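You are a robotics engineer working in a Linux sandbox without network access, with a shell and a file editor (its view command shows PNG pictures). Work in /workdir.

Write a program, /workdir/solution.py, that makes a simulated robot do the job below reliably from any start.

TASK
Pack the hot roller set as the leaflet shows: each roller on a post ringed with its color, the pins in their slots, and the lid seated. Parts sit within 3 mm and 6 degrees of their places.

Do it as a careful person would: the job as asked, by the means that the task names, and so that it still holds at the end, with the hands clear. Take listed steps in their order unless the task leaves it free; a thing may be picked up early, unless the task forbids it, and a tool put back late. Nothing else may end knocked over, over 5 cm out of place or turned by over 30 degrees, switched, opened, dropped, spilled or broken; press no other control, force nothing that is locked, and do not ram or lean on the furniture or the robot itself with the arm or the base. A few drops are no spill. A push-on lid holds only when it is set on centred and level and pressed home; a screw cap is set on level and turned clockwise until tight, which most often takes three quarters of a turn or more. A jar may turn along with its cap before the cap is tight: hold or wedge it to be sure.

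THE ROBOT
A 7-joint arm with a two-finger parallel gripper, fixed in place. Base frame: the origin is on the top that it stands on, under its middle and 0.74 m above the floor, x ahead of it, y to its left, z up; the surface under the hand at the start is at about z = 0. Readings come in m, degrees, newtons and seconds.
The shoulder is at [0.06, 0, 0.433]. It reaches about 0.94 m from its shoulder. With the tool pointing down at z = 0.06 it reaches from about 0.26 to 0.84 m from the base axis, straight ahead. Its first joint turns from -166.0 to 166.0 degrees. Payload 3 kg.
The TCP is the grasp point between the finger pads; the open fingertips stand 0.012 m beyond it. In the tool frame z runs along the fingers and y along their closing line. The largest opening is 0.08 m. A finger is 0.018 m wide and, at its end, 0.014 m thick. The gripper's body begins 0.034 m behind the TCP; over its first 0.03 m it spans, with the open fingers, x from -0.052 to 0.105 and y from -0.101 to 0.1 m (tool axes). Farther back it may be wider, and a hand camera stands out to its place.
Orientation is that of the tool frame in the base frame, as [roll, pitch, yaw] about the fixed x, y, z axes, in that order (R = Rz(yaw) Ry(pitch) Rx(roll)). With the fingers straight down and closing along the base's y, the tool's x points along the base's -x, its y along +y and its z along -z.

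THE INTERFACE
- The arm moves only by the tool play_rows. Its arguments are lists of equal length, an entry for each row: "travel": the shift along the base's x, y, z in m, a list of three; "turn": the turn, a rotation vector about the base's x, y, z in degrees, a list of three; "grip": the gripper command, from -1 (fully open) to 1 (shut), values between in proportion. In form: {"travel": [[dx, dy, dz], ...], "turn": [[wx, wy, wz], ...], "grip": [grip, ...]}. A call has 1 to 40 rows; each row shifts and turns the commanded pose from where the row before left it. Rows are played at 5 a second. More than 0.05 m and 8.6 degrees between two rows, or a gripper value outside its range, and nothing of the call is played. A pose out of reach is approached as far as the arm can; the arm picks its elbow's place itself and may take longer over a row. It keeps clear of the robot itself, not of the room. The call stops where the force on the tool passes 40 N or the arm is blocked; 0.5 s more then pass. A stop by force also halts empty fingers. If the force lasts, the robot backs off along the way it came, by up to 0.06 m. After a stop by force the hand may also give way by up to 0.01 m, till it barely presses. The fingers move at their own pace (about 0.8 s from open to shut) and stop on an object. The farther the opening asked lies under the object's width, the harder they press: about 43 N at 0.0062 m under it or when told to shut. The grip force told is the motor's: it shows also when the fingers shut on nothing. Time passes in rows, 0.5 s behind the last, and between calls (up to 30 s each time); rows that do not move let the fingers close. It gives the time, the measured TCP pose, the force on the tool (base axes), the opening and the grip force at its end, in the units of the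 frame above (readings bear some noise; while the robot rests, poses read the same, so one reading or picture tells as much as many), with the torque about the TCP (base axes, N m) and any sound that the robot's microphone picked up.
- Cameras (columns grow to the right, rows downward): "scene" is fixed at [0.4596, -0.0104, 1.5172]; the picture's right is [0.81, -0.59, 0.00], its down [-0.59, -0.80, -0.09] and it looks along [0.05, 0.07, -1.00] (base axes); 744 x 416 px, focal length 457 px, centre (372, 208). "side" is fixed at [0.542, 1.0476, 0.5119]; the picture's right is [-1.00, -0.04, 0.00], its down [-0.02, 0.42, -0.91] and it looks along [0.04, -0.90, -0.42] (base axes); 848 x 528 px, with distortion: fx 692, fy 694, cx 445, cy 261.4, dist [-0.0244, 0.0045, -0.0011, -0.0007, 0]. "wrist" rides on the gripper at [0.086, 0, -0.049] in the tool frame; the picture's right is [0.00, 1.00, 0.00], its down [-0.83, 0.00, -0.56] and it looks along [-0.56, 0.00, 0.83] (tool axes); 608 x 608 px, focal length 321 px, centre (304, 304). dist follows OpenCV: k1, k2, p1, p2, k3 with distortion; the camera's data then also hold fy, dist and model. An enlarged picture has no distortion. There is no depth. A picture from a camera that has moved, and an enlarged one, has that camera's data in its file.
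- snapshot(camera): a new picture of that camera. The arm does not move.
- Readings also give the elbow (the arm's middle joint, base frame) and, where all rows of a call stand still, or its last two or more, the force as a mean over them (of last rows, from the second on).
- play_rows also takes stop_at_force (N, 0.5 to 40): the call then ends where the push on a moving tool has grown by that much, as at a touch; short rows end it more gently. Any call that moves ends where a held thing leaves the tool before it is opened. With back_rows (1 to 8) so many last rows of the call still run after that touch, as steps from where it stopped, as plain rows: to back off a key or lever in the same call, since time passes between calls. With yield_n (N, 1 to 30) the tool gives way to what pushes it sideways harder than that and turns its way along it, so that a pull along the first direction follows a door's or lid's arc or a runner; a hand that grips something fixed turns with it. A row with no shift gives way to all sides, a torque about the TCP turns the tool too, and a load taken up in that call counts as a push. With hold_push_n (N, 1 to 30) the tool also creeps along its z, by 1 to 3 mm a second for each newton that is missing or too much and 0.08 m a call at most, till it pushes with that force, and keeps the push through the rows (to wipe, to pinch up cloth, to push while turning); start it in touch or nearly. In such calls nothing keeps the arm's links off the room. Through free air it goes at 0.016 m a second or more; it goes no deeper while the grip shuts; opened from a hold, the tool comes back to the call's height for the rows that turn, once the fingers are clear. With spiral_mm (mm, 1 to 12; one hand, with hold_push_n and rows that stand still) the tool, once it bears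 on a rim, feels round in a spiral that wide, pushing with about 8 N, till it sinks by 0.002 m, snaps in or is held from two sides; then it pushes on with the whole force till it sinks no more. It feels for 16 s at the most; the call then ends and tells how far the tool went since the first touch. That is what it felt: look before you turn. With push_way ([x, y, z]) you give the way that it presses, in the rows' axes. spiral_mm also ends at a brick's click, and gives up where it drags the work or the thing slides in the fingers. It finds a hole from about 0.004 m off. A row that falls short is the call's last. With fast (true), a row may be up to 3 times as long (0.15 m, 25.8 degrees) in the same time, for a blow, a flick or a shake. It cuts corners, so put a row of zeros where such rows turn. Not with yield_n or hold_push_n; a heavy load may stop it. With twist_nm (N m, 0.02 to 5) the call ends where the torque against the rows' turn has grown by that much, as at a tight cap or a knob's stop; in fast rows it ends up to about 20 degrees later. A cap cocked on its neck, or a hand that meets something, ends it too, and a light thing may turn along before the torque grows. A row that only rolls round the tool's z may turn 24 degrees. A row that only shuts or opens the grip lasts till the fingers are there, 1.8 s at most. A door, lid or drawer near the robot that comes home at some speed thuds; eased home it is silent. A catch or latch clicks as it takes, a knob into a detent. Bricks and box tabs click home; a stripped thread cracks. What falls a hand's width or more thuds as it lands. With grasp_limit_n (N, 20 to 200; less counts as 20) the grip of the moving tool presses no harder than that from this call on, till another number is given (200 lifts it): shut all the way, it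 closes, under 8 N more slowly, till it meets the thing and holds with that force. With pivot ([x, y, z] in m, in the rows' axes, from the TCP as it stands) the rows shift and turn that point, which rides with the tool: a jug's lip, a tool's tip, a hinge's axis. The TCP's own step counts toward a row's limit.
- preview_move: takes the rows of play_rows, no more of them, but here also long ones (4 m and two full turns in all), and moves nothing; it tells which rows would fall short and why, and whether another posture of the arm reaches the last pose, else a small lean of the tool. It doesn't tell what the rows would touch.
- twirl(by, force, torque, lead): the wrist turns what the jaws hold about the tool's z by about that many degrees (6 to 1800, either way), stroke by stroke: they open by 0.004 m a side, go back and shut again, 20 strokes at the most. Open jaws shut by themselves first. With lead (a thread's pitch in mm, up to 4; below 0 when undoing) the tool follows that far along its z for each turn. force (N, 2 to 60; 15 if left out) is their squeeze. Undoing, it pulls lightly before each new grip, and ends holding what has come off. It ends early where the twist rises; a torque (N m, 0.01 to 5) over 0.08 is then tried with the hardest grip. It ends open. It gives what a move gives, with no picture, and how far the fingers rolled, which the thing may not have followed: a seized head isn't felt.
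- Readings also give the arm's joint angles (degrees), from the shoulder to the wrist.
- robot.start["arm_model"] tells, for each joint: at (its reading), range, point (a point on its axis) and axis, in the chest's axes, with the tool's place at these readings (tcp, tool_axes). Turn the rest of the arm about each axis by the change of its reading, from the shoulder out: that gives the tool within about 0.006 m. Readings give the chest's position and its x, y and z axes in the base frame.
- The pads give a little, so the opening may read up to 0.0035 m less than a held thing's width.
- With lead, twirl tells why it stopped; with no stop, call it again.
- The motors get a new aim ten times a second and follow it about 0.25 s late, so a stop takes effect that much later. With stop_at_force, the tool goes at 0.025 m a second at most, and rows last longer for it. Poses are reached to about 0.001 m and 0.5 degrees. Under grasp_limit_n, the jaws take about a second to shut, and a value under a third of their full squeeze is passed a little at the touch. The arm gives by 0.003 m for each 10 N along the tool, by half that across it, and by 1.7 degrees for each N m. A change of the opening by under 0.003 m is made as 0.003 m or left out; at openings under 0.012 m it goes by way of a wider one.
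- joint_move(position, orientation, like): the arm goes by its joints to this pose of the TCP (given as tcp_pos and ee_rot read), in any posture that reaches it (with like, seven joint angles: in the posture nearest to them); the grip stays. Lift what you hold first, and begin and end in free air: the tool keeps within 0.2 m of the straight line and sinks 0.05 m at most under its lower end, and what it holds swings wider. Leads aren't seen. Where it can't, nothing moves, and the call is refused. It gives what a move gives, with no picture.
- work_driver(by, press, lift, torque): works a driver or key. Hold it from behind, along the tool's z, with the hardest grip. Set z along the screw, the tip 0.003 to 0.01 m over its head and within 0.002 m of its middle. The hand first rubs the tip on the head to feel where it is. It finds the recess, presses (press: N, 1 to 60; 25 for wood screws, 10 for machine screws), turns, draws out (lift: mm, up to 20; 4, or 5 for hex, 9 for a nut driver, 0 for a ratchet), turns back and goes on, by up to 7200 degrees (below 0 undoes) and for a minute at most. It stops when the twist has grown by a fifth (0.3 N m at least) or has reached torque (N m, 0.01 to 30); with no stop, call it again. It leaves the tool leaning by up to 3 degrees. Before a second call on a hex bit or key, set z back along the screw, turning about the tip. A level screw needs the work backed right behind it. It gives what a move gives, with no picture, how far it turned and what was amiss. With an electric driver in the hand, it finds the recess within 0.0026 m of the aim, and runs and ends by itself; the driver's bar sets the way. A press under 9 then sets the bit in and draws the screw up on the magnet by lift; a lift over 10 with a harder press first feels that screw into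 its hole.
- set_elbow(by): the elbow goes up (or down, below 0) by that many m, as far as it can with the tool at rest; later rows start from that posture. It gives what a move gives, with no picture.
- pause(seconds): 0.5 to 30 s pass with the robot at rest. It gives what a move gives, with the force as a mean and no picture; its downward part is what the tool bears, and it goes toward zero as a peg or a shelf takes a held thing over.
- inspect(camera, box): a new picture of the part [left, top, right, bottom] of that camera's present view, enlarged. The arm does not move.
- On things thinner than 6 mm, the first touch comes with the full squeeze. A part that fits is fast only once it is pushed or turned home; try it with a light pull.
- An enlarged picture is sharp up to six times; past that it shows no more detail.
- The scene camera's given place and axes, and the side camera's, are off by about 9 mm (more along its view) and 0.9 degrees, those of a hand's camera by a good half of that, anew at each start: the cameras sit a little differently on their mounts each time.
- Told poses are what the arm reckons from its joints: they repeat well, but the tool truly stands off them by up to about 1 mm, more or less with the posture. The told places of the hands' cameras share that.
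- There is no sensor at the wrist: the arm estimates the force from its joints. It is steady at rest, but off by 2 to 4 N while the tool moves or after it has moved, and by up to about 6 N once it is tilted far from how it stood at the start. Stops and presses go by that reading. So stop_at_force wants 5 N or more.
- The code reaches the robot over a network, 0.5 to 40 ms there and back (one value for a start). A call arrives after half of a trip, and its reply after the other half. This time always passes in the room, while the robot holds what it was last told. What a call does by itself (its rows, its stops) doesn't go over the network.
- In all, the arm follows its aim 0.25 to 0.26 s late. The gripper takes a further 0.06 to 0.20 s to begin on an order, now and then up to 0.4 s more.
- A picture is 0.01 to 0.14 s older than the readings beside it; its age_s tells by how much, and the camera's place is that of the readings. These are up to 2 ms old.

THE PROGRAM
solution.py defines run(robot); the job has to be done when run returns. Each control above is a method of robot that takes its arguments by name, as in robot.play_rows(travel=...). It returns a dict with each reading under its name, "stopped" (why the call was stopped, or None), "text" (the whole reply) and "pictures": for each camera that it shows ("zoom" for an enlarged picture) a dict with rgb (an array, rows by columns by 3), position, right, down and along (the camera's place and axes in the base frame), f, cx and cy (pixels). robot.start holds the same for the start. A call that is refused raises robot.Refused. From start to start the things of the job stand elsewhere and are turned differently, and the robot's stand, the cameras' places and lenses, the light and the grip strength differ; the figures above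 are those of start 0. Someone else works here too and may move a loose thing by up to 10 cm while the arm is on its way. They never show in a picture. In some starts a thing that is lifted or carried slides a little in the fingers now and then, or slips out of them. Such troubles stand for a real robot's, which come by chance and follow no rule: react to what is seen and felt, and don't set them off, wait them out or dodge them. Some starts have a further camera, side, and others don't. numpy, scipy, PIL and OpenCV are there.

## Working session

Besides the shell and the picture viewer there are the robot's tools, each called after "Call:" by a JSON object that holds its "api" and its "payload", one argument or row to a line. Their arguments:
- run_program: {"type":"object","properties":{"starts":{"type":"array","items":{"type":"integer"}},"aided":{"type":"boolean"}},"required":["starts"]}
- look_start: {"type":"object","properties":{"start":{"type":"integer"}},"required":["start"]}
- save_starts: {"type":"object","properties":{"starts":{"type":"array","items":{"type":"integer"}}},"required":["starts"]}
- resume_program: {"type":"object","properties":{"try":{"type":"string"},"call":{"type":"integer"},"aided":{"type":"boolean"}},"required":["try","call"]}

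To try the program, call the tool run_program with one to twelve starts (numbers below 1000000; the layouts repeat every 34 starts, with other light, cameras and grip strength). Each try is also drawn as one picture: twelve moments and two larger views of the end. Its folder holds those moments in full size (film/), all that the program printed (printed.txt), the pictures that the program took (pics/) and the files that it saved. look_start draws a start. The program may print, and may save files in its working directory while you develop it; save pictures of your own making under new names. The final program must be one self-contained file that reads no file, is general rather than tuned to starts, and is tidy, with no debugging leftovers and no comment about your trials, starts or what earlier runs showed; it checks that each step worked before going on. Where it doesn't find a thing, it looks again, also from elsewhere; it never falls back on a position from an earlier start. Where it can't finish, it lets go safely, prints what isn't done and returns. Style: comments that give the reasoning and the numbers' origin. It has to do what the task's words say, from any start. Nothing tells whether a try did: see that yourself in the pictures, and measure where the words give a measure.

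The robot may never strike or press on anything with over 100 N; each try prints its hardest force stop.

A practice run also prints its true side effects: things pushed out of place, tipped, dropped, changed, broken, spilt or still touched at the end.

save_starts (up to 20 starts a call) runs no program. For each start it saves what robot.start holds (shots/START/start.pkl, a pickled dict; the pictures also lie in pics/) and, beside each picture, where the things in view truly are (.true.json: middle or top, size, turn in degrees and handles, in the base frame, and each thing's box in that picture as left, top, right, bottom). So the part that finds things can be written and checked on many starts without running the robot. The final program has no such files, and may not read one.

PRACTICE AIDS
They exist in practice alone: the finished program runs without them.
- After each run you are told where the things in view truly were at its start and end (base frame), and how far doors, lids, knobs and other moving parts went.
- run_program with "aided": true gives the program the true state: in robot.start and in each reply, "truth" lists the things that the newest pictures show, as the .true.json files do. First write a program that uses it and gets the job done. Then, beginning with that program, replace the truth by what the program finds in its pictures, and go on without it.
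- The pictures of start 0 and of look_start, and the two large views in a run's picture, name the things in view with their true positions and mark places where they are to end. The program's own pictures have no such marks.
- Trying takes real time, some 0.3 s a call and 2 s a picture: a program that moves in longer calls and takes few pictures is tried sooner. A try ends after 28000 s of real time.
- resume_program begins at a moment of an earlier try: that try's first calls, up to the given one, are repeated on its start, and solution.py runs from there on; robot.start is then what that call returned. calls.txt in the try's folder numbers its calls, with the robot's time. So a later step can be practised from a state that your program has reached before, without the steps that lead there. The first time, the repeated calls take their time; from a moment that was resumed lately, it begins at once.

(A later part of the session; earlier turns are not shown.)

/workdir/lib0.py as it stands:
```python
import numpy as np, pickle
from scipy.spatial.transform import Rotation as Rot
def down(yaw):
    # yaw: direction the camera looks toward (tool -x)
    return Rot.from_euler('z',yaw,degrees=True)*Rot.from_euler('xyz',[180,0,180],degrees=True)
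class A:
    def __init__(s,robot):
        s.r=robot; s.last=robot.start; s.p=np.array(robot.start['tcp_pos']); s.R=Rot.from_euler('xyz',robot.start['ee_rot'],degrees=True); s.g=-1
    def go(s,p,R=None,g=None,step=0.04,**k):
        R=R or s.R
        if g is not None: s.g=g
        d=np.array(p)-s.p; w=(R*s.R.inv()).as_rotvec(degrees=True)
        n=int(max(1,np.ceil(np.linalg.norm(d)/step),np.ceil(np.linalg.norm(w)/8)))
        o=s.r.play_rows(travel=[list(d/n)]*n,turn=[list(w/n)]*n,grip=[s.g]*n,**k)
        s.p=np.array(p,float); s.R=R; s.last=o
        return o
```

View /workdir/pics/m.png

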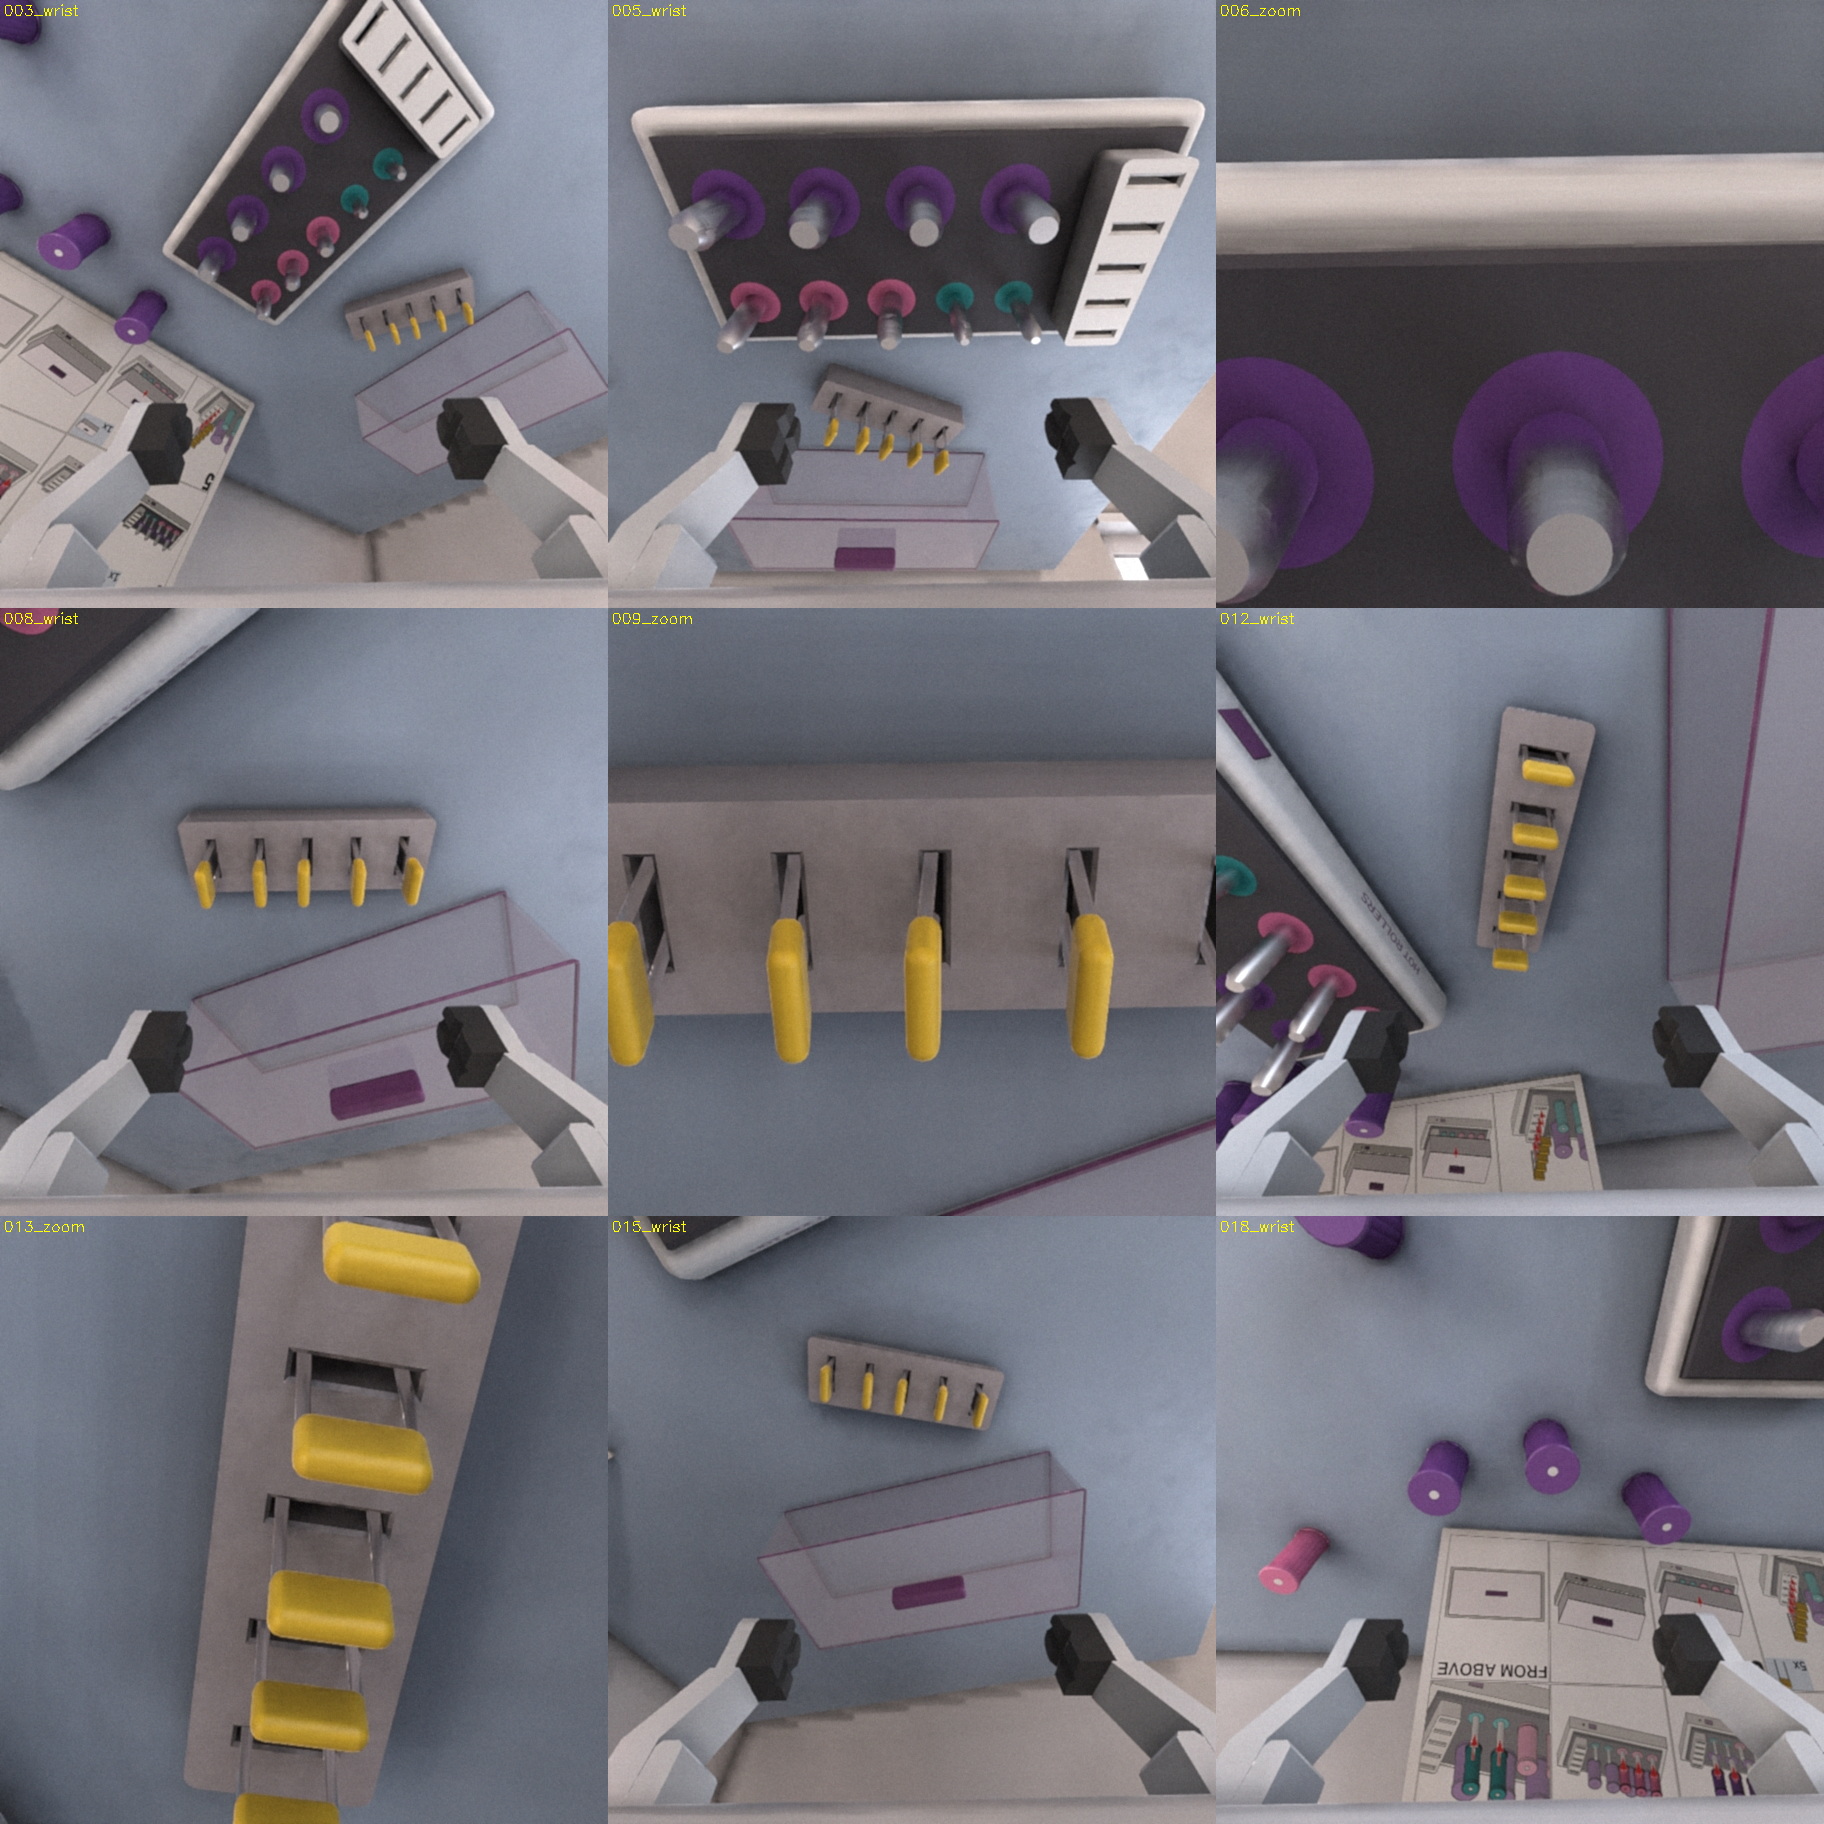

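View /workdir/runs/003_start0/film.png

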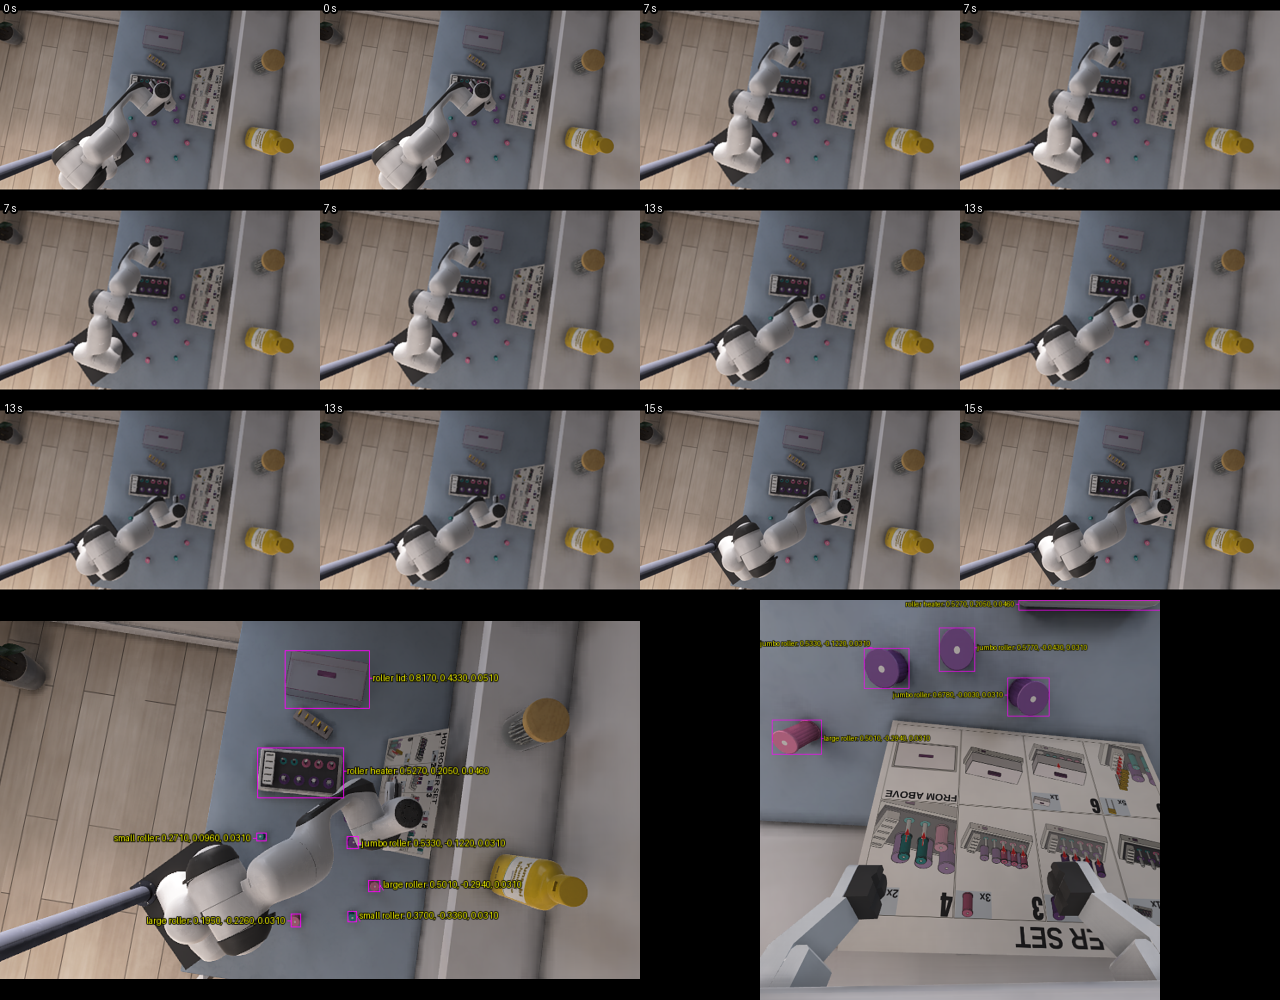

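```bash
cd /workdir; python3 -c "
import cv2,numpy as np,pickle
ims=[cv2.resize(cv2.imread(f'shots/{s}/pics/000_side.png'),(636,396)) for s in [1,3,4,9,11,14,17,24,31]]
cv2.imwrite('pics/m.png',np.vstack([np.hstack(ims[i*3:i*3+3]) for i in range(3)]))
for s in range(0,34,3):
    d=pickle.load(open(f'shots/{s}/start.pkl','rb')); print(s,d['chest position'],d['joint angles'],d['arm_model']['point'][0],[ (k,p.get('dist')) for k,p in d['pictures'].items() if k!='side'], d['pictures']['wrist']['cx'])
"
```

```text
0 [-0.0001, 0.0001, 0.4329] [4.1, -6.1, 4.3, 137.8, 0.6, 48.3, 8.0] [0.06, 0.0, 0.0] [('scene', None), ('wrist', None)] 304.0
3 [-0.0001, -0.0, 0.433] [69.8, -25.6, 1.4, 157.5, 0.8, 48.1, 70.5] [0.06, 0.0, 0.0] [('scene', None), ('wrist', None)] 304.0
6 [0.0001, 0.0, 0.433] [40.3, 4.6, 0.6, 133.5, -0.1, 42.0, 40.9] [0.06, 0.0, 0.0] [('scene', None), ('wrist', None)] 304.0
9 [-0.0, 0.0001, 0.433] [11.0, -7.5, 2.6, 150.3, 0.6, 37.2, 13.1] [0.06, 0.0, 0.0] [('scene', None), ('wrist', None)] 304.0
12 [0.0001, 0.0, 0.4329] [-49.1, -15.0, -1.3, 153.6, -0.5, 41.5, -50.0] [0.06, 0.0, 0.0] [('scene', None), ('wrist', None)] 304.0
15 [-0.0002, -0.0, 0.433] [73.3, 1.3, 0.0, 146.2, 0.0, 32.5, 73.2] [0.06, 0.0, 0.0] [('scene', None), ('wrist', None)] 304.0
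18 [-0.0, -0.0002, 0.4332] [-16.5, 3.3, -1.7, 140.4, 0.2, 36.3, -18.2] [0.06, 0.0, 0.0] [('scene', None), ('wrist', None)] 304.0
21 [-0.0002, -0.0, 0.4329] [59.8, 1.8, 1.0, 143.0, -0.1, 35.2, 60.9] [0.06, 0.0, 0.0] [('scene', None), ('wrist', None)] 304.0
24 [-0.0001, -0.0, 0.4331] [-44.2, -6.6, -0.2, 147.4, -0.1, 39.2, -44.4] [0.06, 0.0, 0.0] [('scene', None), ('wrist', None)] 304.0
27 [-0.0, -0.0, 0.433] [81.6, -1.5, 8.0, 135.9, 0.3, 45.6, 89.4] [0.06, 0.0, 0.0] [('scene', None), ('wrist', None)] 304.0
30 [-0.0, -0.0001, 0.4331] [26.2, 7.1, -0.1, 136.0, 0.0, 36.9, 26.3] [0.06, 0.0, 0.0] [('scene', None), ('wrist', None)] 304.0
33 [0.0, -0.0, 0.4329] [18.4, -14.1, -43.6, 148.2, -14.2, 43.0, -13.9] [0.06, 0.0, 0.0] [('scene', None), ('wrist', None)] 304.0
```

View /workdir/pics/m.png

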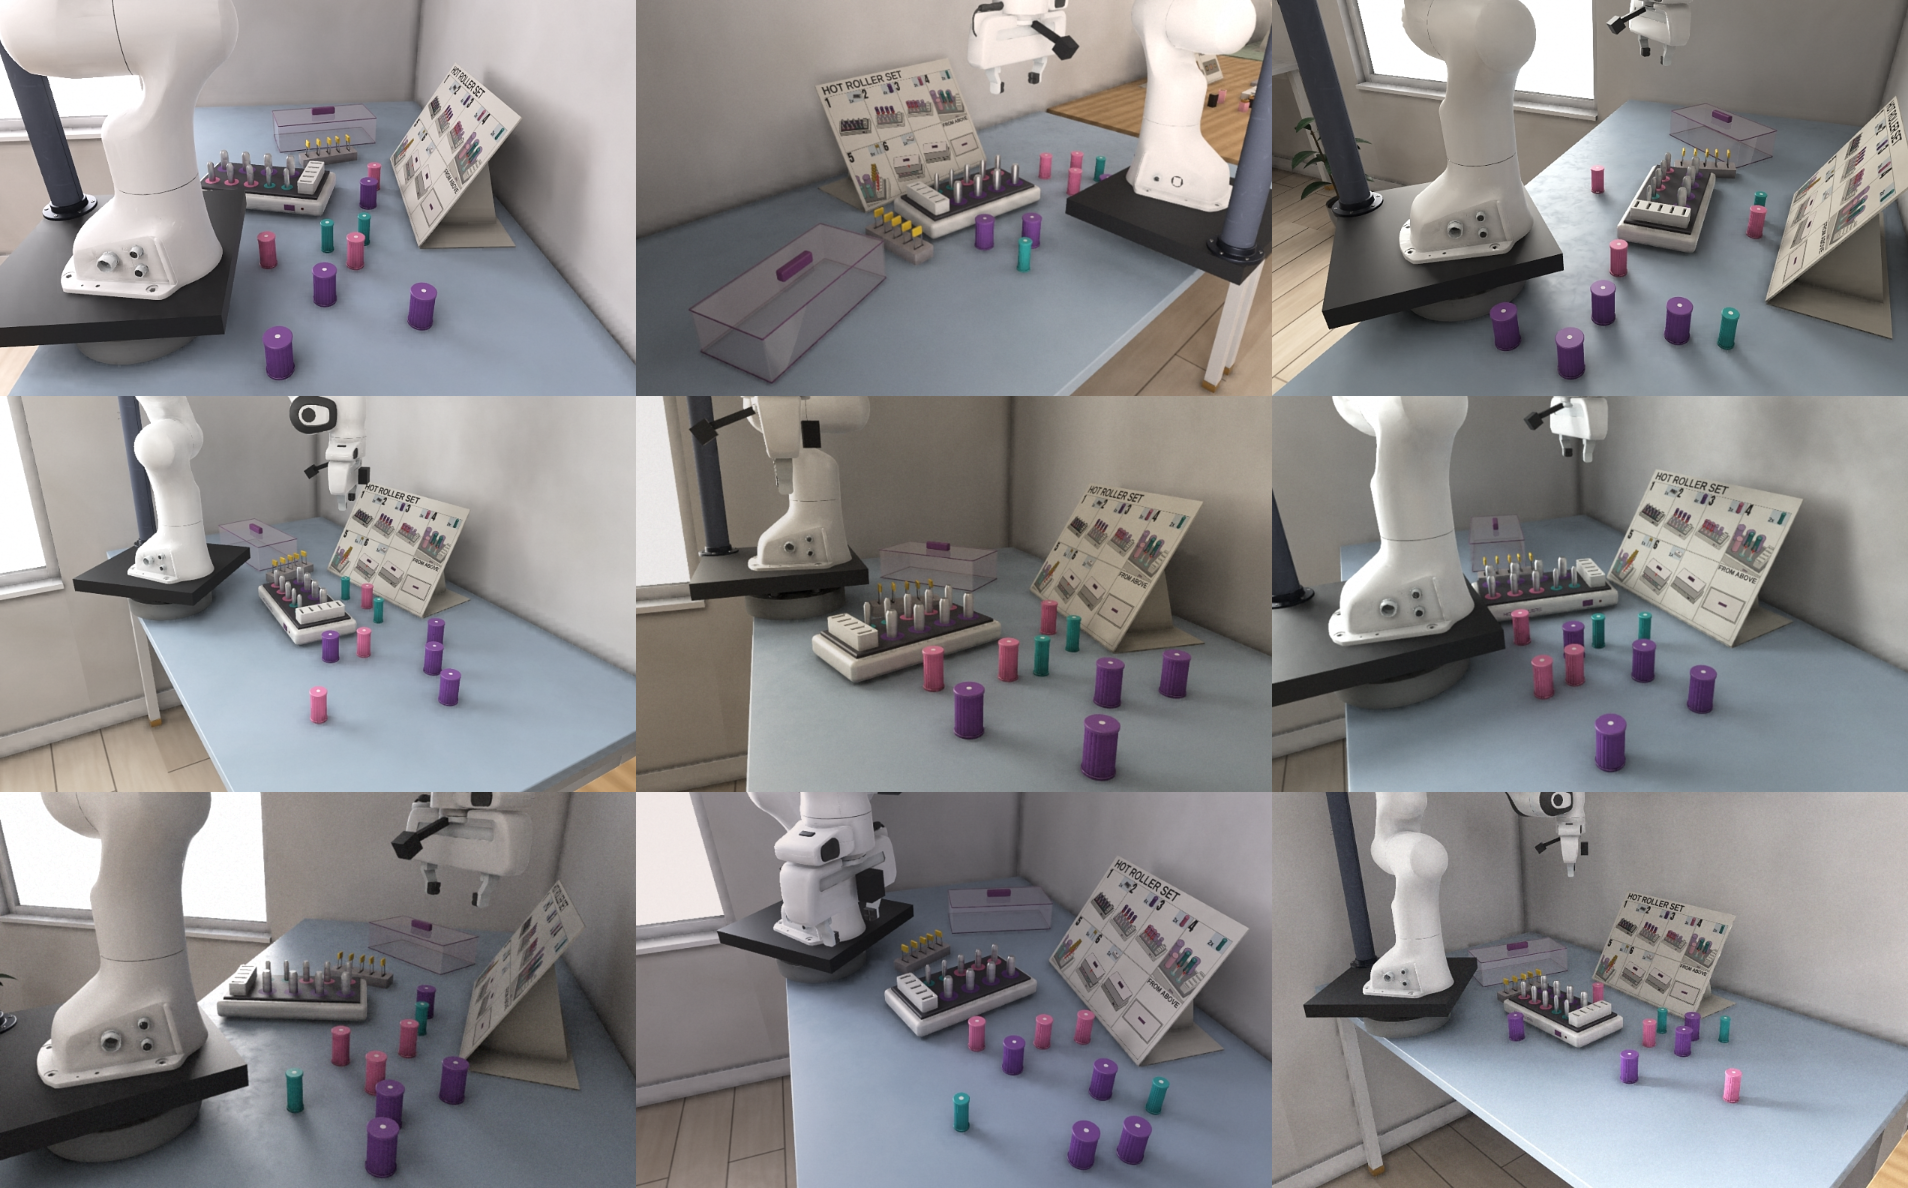

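```bash
cd /workdir; cat > geo.py <<'E'
import numpy as np, cv2, json, pickle, glob
def load(path):
    c=json.load(open(path[:-4]+'.json')); c={k:(np.array(v) if isinstance(v,list) else v) for k,v in c.items()}
    c['rgb']=cv2.imread(path)[:,:,::-1].copy(); return c
def axes(c):
    M=np.array([c['right'],c['down'],c['along']]); u,_,vt=np.linalg.svd(M); return u@vt
def proj(c,P):
    q=(np.asarray(P,float)-c['position'])@axes(c).T
    x=q[...,0]/q[...,2]; y=q[...,1]/q[...,2]
    if 'dist' in c:
        k1,k2,p1,p2,k3=c['dist']; r=x*x+y*y; s=1+k1*r+k2*r*r+k3*r**3
        x,y=x*s+2*p1*x*y+p2*(r+2*x*x), y*s+p1*(r+2*y*y)+2*p2*x*y
    return np.stack([c['f']*x+c['cx'],c.get('fy',c['f'])*y+c['cy']],-1)
def ray(c,uv):
    uv=np.asarray(uv,float)
    d=np.stack([(uv[...,0]-c['cx'])/c['f'],(uv[...,1]-c['cy'])/c.get('fy',c['f']),np.ones(uv.shape[:-1])],-1)@axes(c)
    return d/np.linalg.norm(d,axis=-1,keepdims=True)
def hit(c,uv,z):
    d=ray(c,uv); return c['position']+d*((z-c['position'][2])/d[...,2])[...,None]
def tri(obs):
    A=np.zeros((3,3));b=np.zeros(3)
    for c,uv in obs:
        d=ray(c,uv); M=np.eye(3)-np.outer(d,d); A+=M; b+=M@c['position']
    return np.linalg.solve(A,b)
def ortho(c,z,x0,x1,y0,y1,res,T=None):
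    X,Y=np.meshgrid(np.arange(x0,x1,res),np.arange(y1,y0,-res))
    P=np.stack([X,Y,np.full_like(X,z)],-1)
    if T is not None:
        a=np.radians(T[2]); P=P@np.array([[np.cos(a),np.sin(a),0],[-np.sin(a),np.cos(a),0],[0,0,1]])+[T[0],T[1],0]
    uv=(proj(c,P)-0.5).astype(np.float32)
    return cv2.remap(c['rgb'],uv[...,0],uv[...,1],cv2.INTER_LINEAR)
def truth(s):
    th={}
    for f in glob.glob(f'shots/{s}/pics/*.true.json'):
        for t in json.load(open(f))['things']: th[(t['name'],tuple(t['centre']))]=t
    return list(th.values())
E
python3 -c "
from geo import *
o=[]
for s in range(34):
    c=load(f'shots/{s}/pics/000_scene.png'); im=ortho(c,0.1,-0.35,0.35,-0.35,0.35,0.001).astype(float); im[im.sum(2)==0]=np.nan; o.append(im)
m=np.nanpercentile(np.array(o),20,axis=0); m=np.nan_to_num(m).astype(np.uint8)[:,:,::-1].copy()
for k in range(-3,4):
    cv2.line(m,(350+k*100,0),(350+k*100,700),(0,255,255),1); cv2.line(m,(0,350+k*100),(700,350+k*100),(0,255,255),1)
cv2.imwrite('pics/m.png',m)
" 2>/dev/null
```

```text
(no output)
```

View /workdir/pics/m.png

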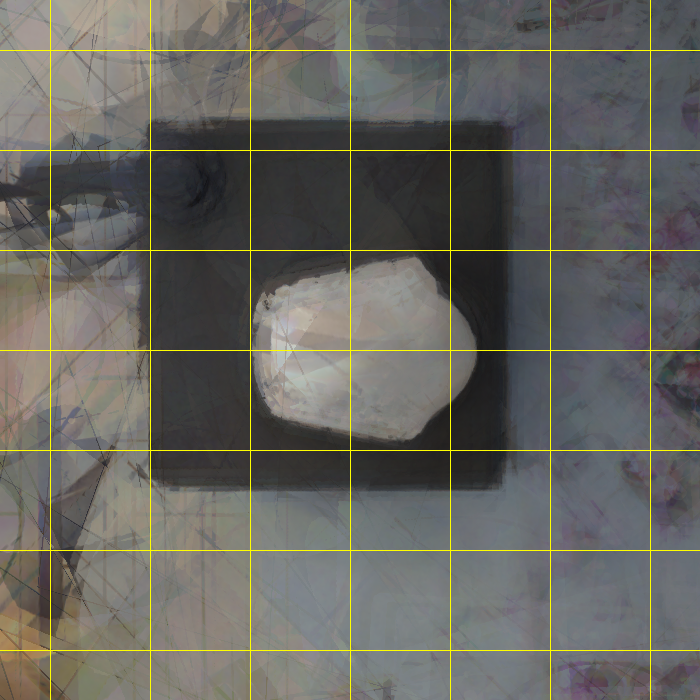

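```bash
cd /workdir; python3 -c "
from geo import *
def dpl(p): return np.hypot(max(p[0]-0.16,-0.2-p[0],0),max(p[1]-0.23,-0.14-p[1],0))
near=[];far=[];mn=[]
for s in range(34):
    T=truth(s); R=[t for t in T if t['name'].endswith(' roller')]
    H=[t for t in T if 'heater' in t['name']][0]; L=[t for t in T if 'lid' in t['name']][0]
    for t in R:
        p=t['centre']; r=np.hypot(p[0]-0.06,p[1])
        if r<0.25 or dpl(p)<0.07: near.append((round(r,3),round(dpl(p),3),s,t['name'][0],p[:2]))
        if r>0.77: far.append((round(r,3),s,t['name'][0]))
    a=np.radians(H['yaw']); M=np.array([[np.cos(a),np.sin(a)],[-np.sin(a),np.cos(a)]])
    C=np.array([[x,y] for x in np.linspace(-.11,.12,8) for y in(-.04,.04)])@M+H['centre'][:2]
    g=min(np.hypot(*(np.array(a_['centre'][:2])-b['centre'][:2]))-a_['size'][0]/2-b['size'][0]/2 for a_ in R for b in R if a_ is not b)
    q=np.abs((np.array([t['centre'][:2] for t in R])-H['centre'][:2])@M.T)-[.155,.08]; gh=np.hypot(*np.maximum(q,0).T).min()
    P=np.array([t['centre'] for t in T if 'pin' in t['name']])
    print(s,'posts r %.2f-%.2f dplate %.3f'%(np.hypot(C[:,0]-.06,C[:,1]).min(),np.hypot(C[:,0]-.06,C[:,1]).max(),min(dpl(c) for c in C)),'lid r %.3f dpl %.2f'%(np.hypot(L['centre'][0]-.06,L['centre'][1]),dpl(L['centre'])),'gap %.3f toheater %.3f'%(g,gh),'pins r %.2f-%.2f dpl %.3f'%(np.hypot(P[:,0]-.06,P[:,1]).min(),np.hypot(P[:,0]-.06,P[:,1]).max(),min(dpl(p) for p in P)))
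for n in sorted(near): print(*[float(x) if isinstance(x,np.floating) else x for x in n])
print([(float(a),b,c) for a,b,c in sorted(far)])
"
python3 -c "
from geo import *
P='runs/003_start0/pics/'
c=load(P+'005_wrist.png')
o=[]
for z in (0.04,0.072):
    im=ortho(c,z,-0.17,0.17,-0.1,0.1,0.00025,(0.527,0.205,138))[:,:,::-1].copy()
    for k in range(-8,9):
        cv2.line(im,(680+k*80,0),(680+k*80,800),(0,255,255),1); cv2.line(im,(0,400+k*80),(1360,400+k*80),(0,255,255),1)
    o.append(im)
cv2.imwrite('pics/m.png',o[0])
"
```

```text
0 posts r 0.43-0.60 dplate 0.252 lid r 0.872 dpl 0.69 gap 0.050 toheater 0.086 pins r 0.70-0.71 dpl 0.523
1 posts r 0.35-0.45 dplate 0.104 lid r 0.771 dpl 0.52 gap 0.042 toheater 0.089 pins r 0.59-0.66 dpl 0.337
2 posts r 0.18-0.39 dplate 0.064 lid r 0.724 dpl 0.47 gap 0.041 toheater 0.069 pins r 0.48-0.54 dpl 0.235
3 posts r 0.31-0.53 dplate 0.180 lid r 0.756 dpl 0.51 gap 0.034 toheater 0.072 pins r 0.53-0.60 dpl 0.278
4 posts r 0.29-0.52 dplate 0.191 lid r 0.804 dpl 0.64 gap 0.038 toheater 0.091 pins r 0.58-0.66 dpl 0.430
5 posts r 0.34-0.57 dplate 0.181 lid r 0.843 dpl 0.73 gap 0.063 toheater 0.054 pins r 0.64-0.72 dpl 0.514
6 posts r 0.28-0.40 dplate 0.046 lid r 0.821 dpl 0.57 gap 0.057 toheater 0.069 pins r 0.48-0.50 dpl 0.227
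7 posts r 0.21-0.45 dplate 0.111 lid r 0.710 dpl 0.56 gap 0.029 toheater 0.067 pins r 0.49-0.55 dpl 0.353
8 posts r 0.23-0.47 dplate 0.131 lid r 0.772 dpl 0.62 gap 0.057 toheater 0.078 pins r 0.50-0.56 dpl 0.349
9 posts r 0.23-0.43 dplate 0.119 lid r 0.424 dpl 0.19 gap 0.041 toheater 0.063 pins r 0.27-0.39 dpl 0.063
10 posts r 0.48-0.62 dplate 0.252 lid r 0.851 dpl 0.61 gap 0.026 toheater 0.088 pins r 0.67-0.70 dpl 0.438
11 posts r 0.33-0.42 dplate 0.163 lid r 0.339 dpl 0.22 gap 0.028 toheater 0.076 pins r 0.17-0.26 dpl 0.008
12 posts r 0.38-0.58 dplate 0.222 lid r 0.281 dpl 0.17 gap 0.045 toheater 0.065 pins r 0.22-0.28 dpl 0.064
13 posts r 0.41-0.52 dplate 0.175 lid r 0.789 dpl 0.55 gap 0.027 toheater 0.076 pins r 0.59-0.61 dpl 0.363
14 posts r 0.19-0.42 dplate 0.042 lid r 0.597 dpl 0.35 gap 0.024 toheater 0.088 pins r 0.37-0.41 dpl 0.117
15 posts r 0.36-0.58 dplate 0.157 lid r 0.849 dpl 0.61 gap 0.050 toheater 0.080 pins r 0.67-0.74 dpl 0.419
16 posts r 0.27-0.43 dplate 0.135 lid r 0.275 dpl 0.17 gap 0.031 toheater 0.094 pins r 0.27-0.38 dpl 0.148
17 posts r 0.32-0.48 dplate 0.106 lid r 0.864 dpl 0.70 gap 0.046 toheater 0.110 pins r 0.59-0.61 dpl 0.412
18 posts r 0.34-0.52 dplate 0.190 lid r 0.761 dpl 0.63 gap 0.040 toheater 0.083 pins r 0.52-0.55 dpl 0.328
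19 posts r 0.20-0.44 dplate 0.046 lid r 0.718 dpl 0.47 gap 0.029 toheater 0.052 pins r 0.55-0.59 dpl 0.298
20 posts r 0.22-0.41 dplate 0.076 lid r 0.638 dpl 0.50 gap 0.039 toheater 0.071 pins r 0.38-0.43 dpl 0.239
21 posts r 0.40-0.58 dplate 0.224 lid r 0.873 dpl 0.69 gap 0.032 toheater 0.095 pins r 0.68-0.70 dpl 0.467
22 posts r 0.33-0.46 dplate 0.085 lid r 0.819 dpl 0.57 gap 0.026 toheater 0.069 pins r 0.62-0.64 dpl 0.368
23 posts r 0.22-0.44 dplate 0.081 lid r 0.325 dpl 0.09 gap 0.030 toheater 0.047 pins r 0.22-0.31 dpl 0.112
24 posts r 0.26-0.44 dplate 0.146 lid r 0.495 dpl 0.25 gap 0.036 toheater 0.078 pins r 0.17-0.25 dpl 0.055
25 posts r 0.40-0.62 dplate 0.296 lid r 0.862 dpl 0.67 gap 0.041 toheater 0.076 pins r 0.67-0.75 dpl 0.528
26 posts r 0.19-0.39 dplate 0.067 lid r 0.429 dpl 0.18 gap 0.031 toheater 0.040 pins r 0.17-0.26 dpl 0.069
27 posts r 0.39-0.59 dplate 0.142 lid r 0.849 dpl 0.60 gap 0.033 toheater 0.060 pins r 0.62-0.69 dpl 0.374
28 posts r 0.25-0.48 dplate 0.063 lid r 0.763 dpl 0.51 gap 0.034 toheater 0.072 pins r 0.56-0.58 dpl 0.315
29 posts r 0.34-0.45 dplate 0.102 lid r 0.765 dpl 0.51 gap 0.029 toheater 0.078 pins r 0.57-0.68 dpl 0.319
30 posts r 0.28-0.40 dplate 0.123 lid r 0.747 dpl 0.59 gap 0.028 toheater 0.064 pins r 0.52-0.58 dpl 0.399
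31 posts r 0.25-0.47 dplate 0.148 lid r 0.407 dpl 0.16 gap 0.045 toheater 0.061 pins r 0.22-0.34 dpl 0.085
32 posts r 0.33-0.44 dplate 0.211 lid r 0.824 dpl 0.69 gap 0.037 toheater 0.077 pins r 0.66-0.67 dpl 0.504
33 posts r 0.44-0.62 dplate 0.246 lid r 0.873 dpl 0.67 gap 0.038 toheater 0.076 pins r 0.72-0.74 dpl 0.534
0.134 0.033 3 j [0.193, -0.015]
0.144 0.024 7 j [0.184, -0.074]
0.148 0.023 28 l [0.183, 0.082]
0.153 0.053 14 l [0.213, -0.006]
0.157 0.05 30 j [0.21, -0.045]
0.163 0.056 19 l [0.216, 0.048]
0.165 0.065 22 j [0.225, 0.005]
0.168 0.03 1 l [0.19, 0.107]
0.168 0.065 10 j [0.225, -0.031]
0.171 0.07 0 l [0.23, -0.022]
0.181 0.04 4 j [0.037, -0.18]
0.192 0.039 8 l [0.199, -0.133]
0.192 0.092 15 j [0.252, -0.004]
0.198 0.05 27 j [0.21, 0.129]
0.2 0.059 17 s [0.219, -0.122]
0.206 0.056 1 j [0.216, -0.134]
0.209 0.029 6 j [0.189, 0.165]
0.211 0.111 3 l [0.271, 0.005]
0.212 0.088 15 s [0.248, 0.099]
0.213 0.061 20 j [0.129, -0.201]
0.213 0.073 20 l [0.046, -0.213]
0.213 0.112 28 s [0.272, 0.024]
0.216 0.113 18 j [0.273, -0.036]
0.218 0.097 6 l [0.257, -0.093]
0.218 0.097 8 j [0.257, 0.094]
0.221 0.049 14 l [0.189, -0.18]
0.222 0.103 4 l [0.263, -0.089]
0.223 0.054 25 j [0.206, -0.168]
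0.224 0.124 33 j [0.284, 0.003]
0.226 0.066 13 s [0.226, 0.154]
0.228 0.06 7 j [0.174, -0.198]
0.228 0.086 22 j [0.246, 0.131]
0.228 0.128 1 j [0.288, 0.002]
0.229 0.115 28 j [0.275, -0.078]
0.23 0.058 4 j [0.192, -0.188]
0.232 0.111 0 s [0.271, 0.096]
0.232 0.111 22 s [0.271, -0.096]
0.233 0.062 29 l [0.201, -0.186]
0.233 0.063 19 j [0.209, -0.179]
0.234 0.073 8 s [0.156, -0.213]
0.235 0.043 15 l [0.203, 0.187]
0.237 0.071 5 s [0.167, -0.211]
0.237 0.134 25 j [0.294, -0.036]
0.239 0.038 10 j [0.198, 0.195]
0.239 0.106 21 j [0.266, 0.121]
0.239 0.113 3 s [0.273, -0.108]
0.241 0.127 20 l [0.287, 0.082]
0.242 0.12 14 j [0.28, -0.1]
0.248 0.103 33 l [0.263, 0.143]
0.249 0.108 18 l [0.036, -0.248]
0.25 0.134 29 j [0.294, 0.088]
0.254 0.022 15 j [0.095, 0.252]
0.256 0.017 2 l [0.127, 0.247]
0.261 0.054 29 j [0.214, 0.211]
0.262 0.02 13 l [0.139, 0.25]
0.297 0.048 3 j [0.191, 0.266]
[(0.773, 31, 's'), (0.778, 26, 'j'), (0.792, 12, 's'), (0.793, 16, 'l'), (0.795, 11, 'j'), (0.795, 24, 's'), (0.804, 16, 's'), (0.806, 24, 'j'), (0.815, 11, 'j'), (0.819, 31, 'l'), (0.823, 12, 'j'), (0.832, 26, 'j')]
```

View /workdir/pics/m.png

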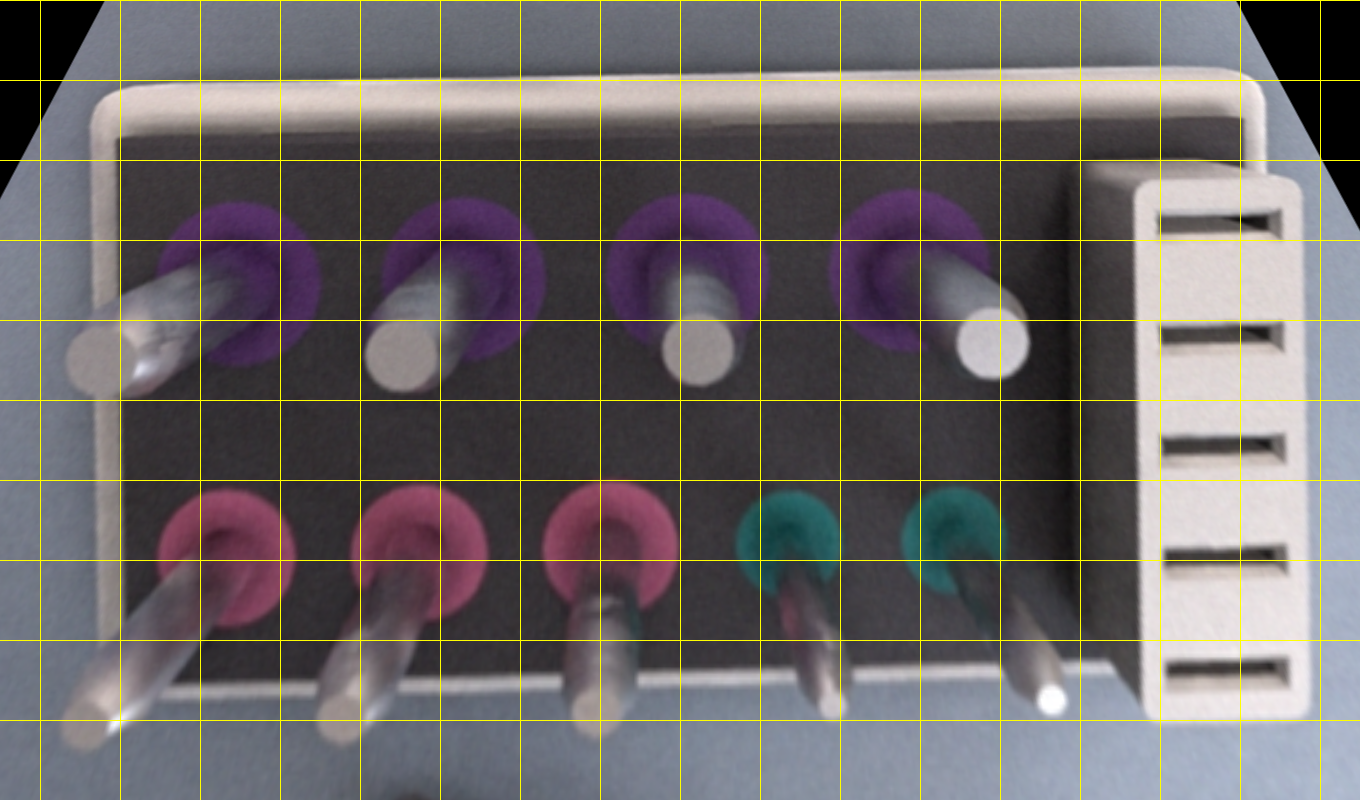

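```bash
cd /workdir; cat >> lib0.py <<'E'
def ori(yaw,tilt=0):
    return Rot.from_euler('z',yaw,degrees=True)*Rot.from_euler('y',tilt,degrees=True)*Rot.from_euler('xyz',[180,0,180],degrees=True)
def look(a,target,yaw,tilt,dist):
    R=ori(yaw,tilt); M=R.as_matrix()
    along=M@np.array([-0.5618,0,0.8273]); cam=np.array(target)-along*dist+M@np.array([0.8273,0,0.5618])*0.1*dist*1.5*-1
    a.go(cam-M@np.array([0.0866,0,-0.0492]),R)
    return a.r.play_rows(travel=[[0,0,0]],turn=[[0,0,0]],grip=[a.g])
def box(c,P,half):
    import numpy as np
    q=np.array([c['right'],c['down'],c['along']])@(np.array(P)-c['position'])
    u=c['f']*q[0]/q[2]+c['cx']; v=c['f']*q[1]/q[2]+c['cy']; h=half*c['f']/q[2]
    H,W=c['rgb'].shape[:2]
    return [int(max(0,u-h*W/H)),int(max(0,v-h)),int(min(W,u+h*W/H)),int(min(H,v+h))]
E
cat lib0.py > solution.py; cat >> solution.py <<'E'
def run(robot):
    a=A(robot); side=robot.start['pictures']['side']
    P=[0.5,0.45,0.28]
    for yaw,g in ((0,-1),(90,-1),(90,1),(45,0)):
        a.go(P,ori(yaw),g); a.go(P,ori(yaw),g);a.go(P,ori(yaw),g)
        o=robot.inspect(camera='side',box=box(side,[P[0],P[1],P[2]+0.06],0.11))
        print(a.last['tcp_pos'],a.last['ee_rot'],a.last['finger_gap'])
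    a.g=-1
    H=[0.527,0.205,0.05]
    for yaw,tilt,d in ((-42,15,0.27),(48,15,0.27),(138,15,0.27),(200,0,0.27),(48,34,0.35),(0,0,0.22),(100,-10,0.3)):
        o=look(a,H,yaw,tilt,d); print(o['tcp_pos'],o['ee_rot'],o['joint angles'],o['stopped'])
        robot.snapshot(camera='wrist')
    a.go([0.5,0.1,0.3],ori(0))
    for r in (0.13,0.15,0.17,0.2,0.23):
        for tilt in (0,15,30,40,50,60):
            R=ori(0,tilt); w=(R*a.R.inv()).as_rotvec(degrees=True)
            p1=np.array([0.06+r+0.15,0,0.2]); p2=np.array([0.06+r+0.05,0,0.06]); p3=np.array([0.06+r,0,0.05])
            o=robot.preview_move(travel=[list(p1-a.p),list(p2-p1),list(p3-p2)],turn=[list(w),[0,0,0],[0,0,0]],grip=[-1]*3)
            print(r,tilt,o['text'])
E
```

```text
(no output)
```

Call:
{"api": "run_program", "payload": {
  "starts": [0]
}}

```text
start 0: the program ran to its end; ended at 43 s after 68 calls; force stops 0; side effects: none; picture: runs/004_start0/film.png
truly, at the start (base frame, m): roller heater middle [0.527, 0.205, 0.046], turned 138.0 degrees; jumbo roller middle [0.533, -0.122, 0.031], turned -173.0 degrees; jumbo roller middle [0.678, -0.003, 0.031], turned 80.0 degrees; jumbo roller middle [0.577, -0.043, 0.031], turned -25.0 degrees; jumbo roller middle [0.393, -0.036, 0.031], turned -174.0 degrees; large roller middle [0.501, -0.294, 0.031], turned -152.0 degrees; large roller middle [0.195, -0.226, 0.031], turned 10.0 degrees; large roller middle [0.23, -0.022, 0.031], turned -23.0 degrees; small roller middle [0.271, 0.096, 0.031], turned 64.0 degrees; small roller middle [0.37, -0.336, 0.031], turned 129.0 degrees; roller pin middle [0.66, 0.385, 0.035], turned -160.0 degrees; roller pin middle [0.67, 0.357, 0.035], turned -160.0 degrees; roller pin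 middle [0.68, 0.329, 0.035], turned -160.0 degrees; roller pin middle [0.69, 0.304, 0.035], turned -160.0 degrees; roller pin middle [0.7, 0.276, 0.035], turned -160.0 degrees; roller lid middle [0.817, 0.433, 0.051], turned 134.0 degrees
truly, at the end (base frame, m): roller heater middle [0.527, 0.205, 0.046], turned 138.0 degrees; jumbo roller middle [0.533, -0.122, 0.031], turned -173.0 degrees; jumbo roller middle [0.678, -0.003, 0.031], turned 80.0 degrees; jumbo roller middle [0.577, -0.043, 0.031], turned -25.0 degrees; jumbo roller middle [0.393, -0.036, 0.031], turned -174.0 degrees; large roller middle [0.501, -0.294, 0.031], turned -152.0 degrees; large roller middle [0.195, -0.226, 0.031], turned 10.0 degrees; large roller middle [0.23, -0.022, 0.031], turned -23.0 degrees; small roller middle [0.271, 0.096, 0.031], turned 64.0 degrees; small roller middle [0.37, -0.336, 0.031], turned 129.0 degrees; roller pin middle [0.66, 0.385, 0.035], turned -160.0 degrees; roller pin middle [0.67, 0.357, 0.035], turned -160.0 degrees; roller pin middle [0.68, 0.329, 0.035], turned -160.0 degrees; roller pin middle [0.69, 0.304, 0.035], turned -160.0 degrees; roller pin middle [0.7, 0.276, 0.035], turned -160.0 degrees; roller lid middle [0.817, 0.433, 0.051], turned 134.0 degrees
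d meet the robot's body; short by 0.054 m and 0.0 degrees; no clear posture reaches the last pose from here)
0.13 15 would fall short: row 2, 3 (row 2: the arm would meet the robot's body; short by 0.016 m and 0.0 degrees; no clear posture reaches the last pose from here)
0.13 30 would fall short: row 3 (row 3: the arm would meet the robot's body; short by 0.033 m and 0.0 degrees; no clear posture reaches the last pose from here; it does with the tool turned by [-18.0, 21.0, 11.0] degrees about the base axes)
0.13 40 would fall short: row 3 (row 3: the arm would meet the robot's body; short by 0.013 m and 0.0 degrees; no clear posture reaches the last pose from here; it does with the tool turned by [-8.0, 11.0, 7.0] degrees about the base axes)
0.13 50 every row is in reach
0.13 60 every row is in reach
0.15 0 would fall short: row 2, 3 (row 2: the arm would meet the robot's body; short by 0.009 m and 0.0 degrees; no clear posture reaches the last pose from here)
0.15 15 would fall short: row 3 (row 3: the arm would meet the robot's body; short by 0.039 m and 0.0 degrees; no clear posture reaches the last pose from here; it does with the tool turned by [-20.0, 21.0, 5.0] degrees about the base axes)
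0.15 30 would fall short: row 3 (row 3: the arm would meet the robot's body; short by 0.013 m and 0.0 degrees; no clear posture reaches the last pose from here; it does with the tool turned by [-9.0, 11.0, 5.0] degrees about the base axes)
0.15 40 every row is in reach
0.15 50 every row is in reach
0.15 60 every row is in reach
0.17 0 would fall short: row 3 (row 3: the arm would meet the robot's body; short by 0.032 m and 0.0 degrees; no clear posture reaches the last pose from here; it does with the tool turned by [0.0, 30.0, 0.0] degrees about the base axes)
0.17 15 would fall short: row 3 (row 3: the arm would meet the robot's body; short by 0.018 m and 0.0 degrees; no clear posture reaches the last pose from here; it does with the tool turned by [-10.0, 11.0, 3.0] degrees about the base axes)
0.17 30 every row is in reach
0.17 40 every row is in reach
0.17 50 every row is in reach
0.17 60 every row is in reach
0.2 0 every row is in reach
0.2 15 every row is in reach
0.2 30 every row is in reach
0.2 40 every row is in reach
0.2 50 every row is in reach
0.2 60 every row is in reach
0.23 0 every row is in reach
0.23 15 every row is in reach
0.23 30 every row is in reach
0.23 40 every row is in reach
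0.23 50 every row is in reach
0.23 60 every row is in reach
```

```bash
cd /workdir; P=runs/004_start0/pics; ls $P | grep png; head -11 runs/004_start0/printed.txt; python3 - <<'E'
from geo import *
import glob
fs=sorted(glob.glob('runs/004_start0/pics/*zoom.png'))
ims=[]
for f,(yaw) in zip(fs[:3],(0,90,90)):
    c=load(f)
    # plane through the TCP facing the camera (x-z plane)
    X,Z=np.meshgrid(np.arange(0.14,-0.14,-0.0005),np.arange(0.2,-0.04,-0.0005))
    P=np.stack([0.5+X,0.45+0*X,0.28+Z],-1); uv=proj(c,P).astype(np.float32)
    im=cv2.remap(c['rgb'],uv[...,0],uv[...,1],cv2.INTER_LINEAR)[:,:,::-1].copy()
    for k in range(-7,8): cv2.line(im,(280+k*40,0),(280+k*40,480),(0,255,255) if k else (0,0,255),1)
    for k in range(-2,11): cv2.line(im,(0,400-k*40),(560,400-k*40),(0,255,255) if k else (0,0,255),1)
    ims.append(im)
cv2.imwrite('pics/m.png',np.hstack(ims))
E
```

```text
000_scene.png
000_side.png
000_wrist.png
004_zoom.png
009_zoom.png
013_zoom.png
018_zoom.png
022_wrist.png
025_wrist.png
029_wrist.png
032_wrist.png
036_wrist.png
039_wrist.png
043_wrist.png
[0.5004, 0.45, 0.2799] [-180.0, 0.0, 180.0] 0.08
[0.5002, 0.4504, 0.2802] [-179.8, 0.0, -90.0] 0.08
[0.5002, 0.4504, 0.2802] [-179.8, 0.0, -90.0] 0.0
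[0.5006, 0.4504, 0.2799] [180.0, 0.2, -135.0] 0.04
[0.542, 0.1907, 0.2492] [-180.0, -14.9, 137.9] [7.1, 14.8, 11.5, 128.0, 14.1, 45.8, 49.9] None
[0.5406, 0.2197, 0.2491] [-179.9, -15.0, -132.1] [8.4, 19.5, 18.3, 120.3, -14.0, 56.1, -12.1] None
[0.5119, 0.219, 0.2491] [180.0, -15.1, -42.1] [2.5, 9.8, 24.5, 138.6, -35.9, 31.9, -80.7] None
[0.5566, 0.2148, 0.2474] [-180.0, -0.2, 19.9] [-17.8, 19.8, 40.8, 128.6, -21.2, 37.8, -161.7] None
[0.5912, 0.2756, 0.3118] [-179.8, -34.2, -132.3] [20.6, 37.8, 13.8, 80.3, -16.3, 96.5, -10.6] None
[0.5173, 0.2045, 0.2019] [180.0, -0.2, 179.9] [14.8, 16.2, 8.6, 137.1, -5.0, 27.2, 27.7] None
[0.5424, 0.1223, 0.2638] [180.0, 10.0, -80.2] [-13.7, 7.8, 25.9, 137.8, 11.4, 35.3, -97.2] None
```

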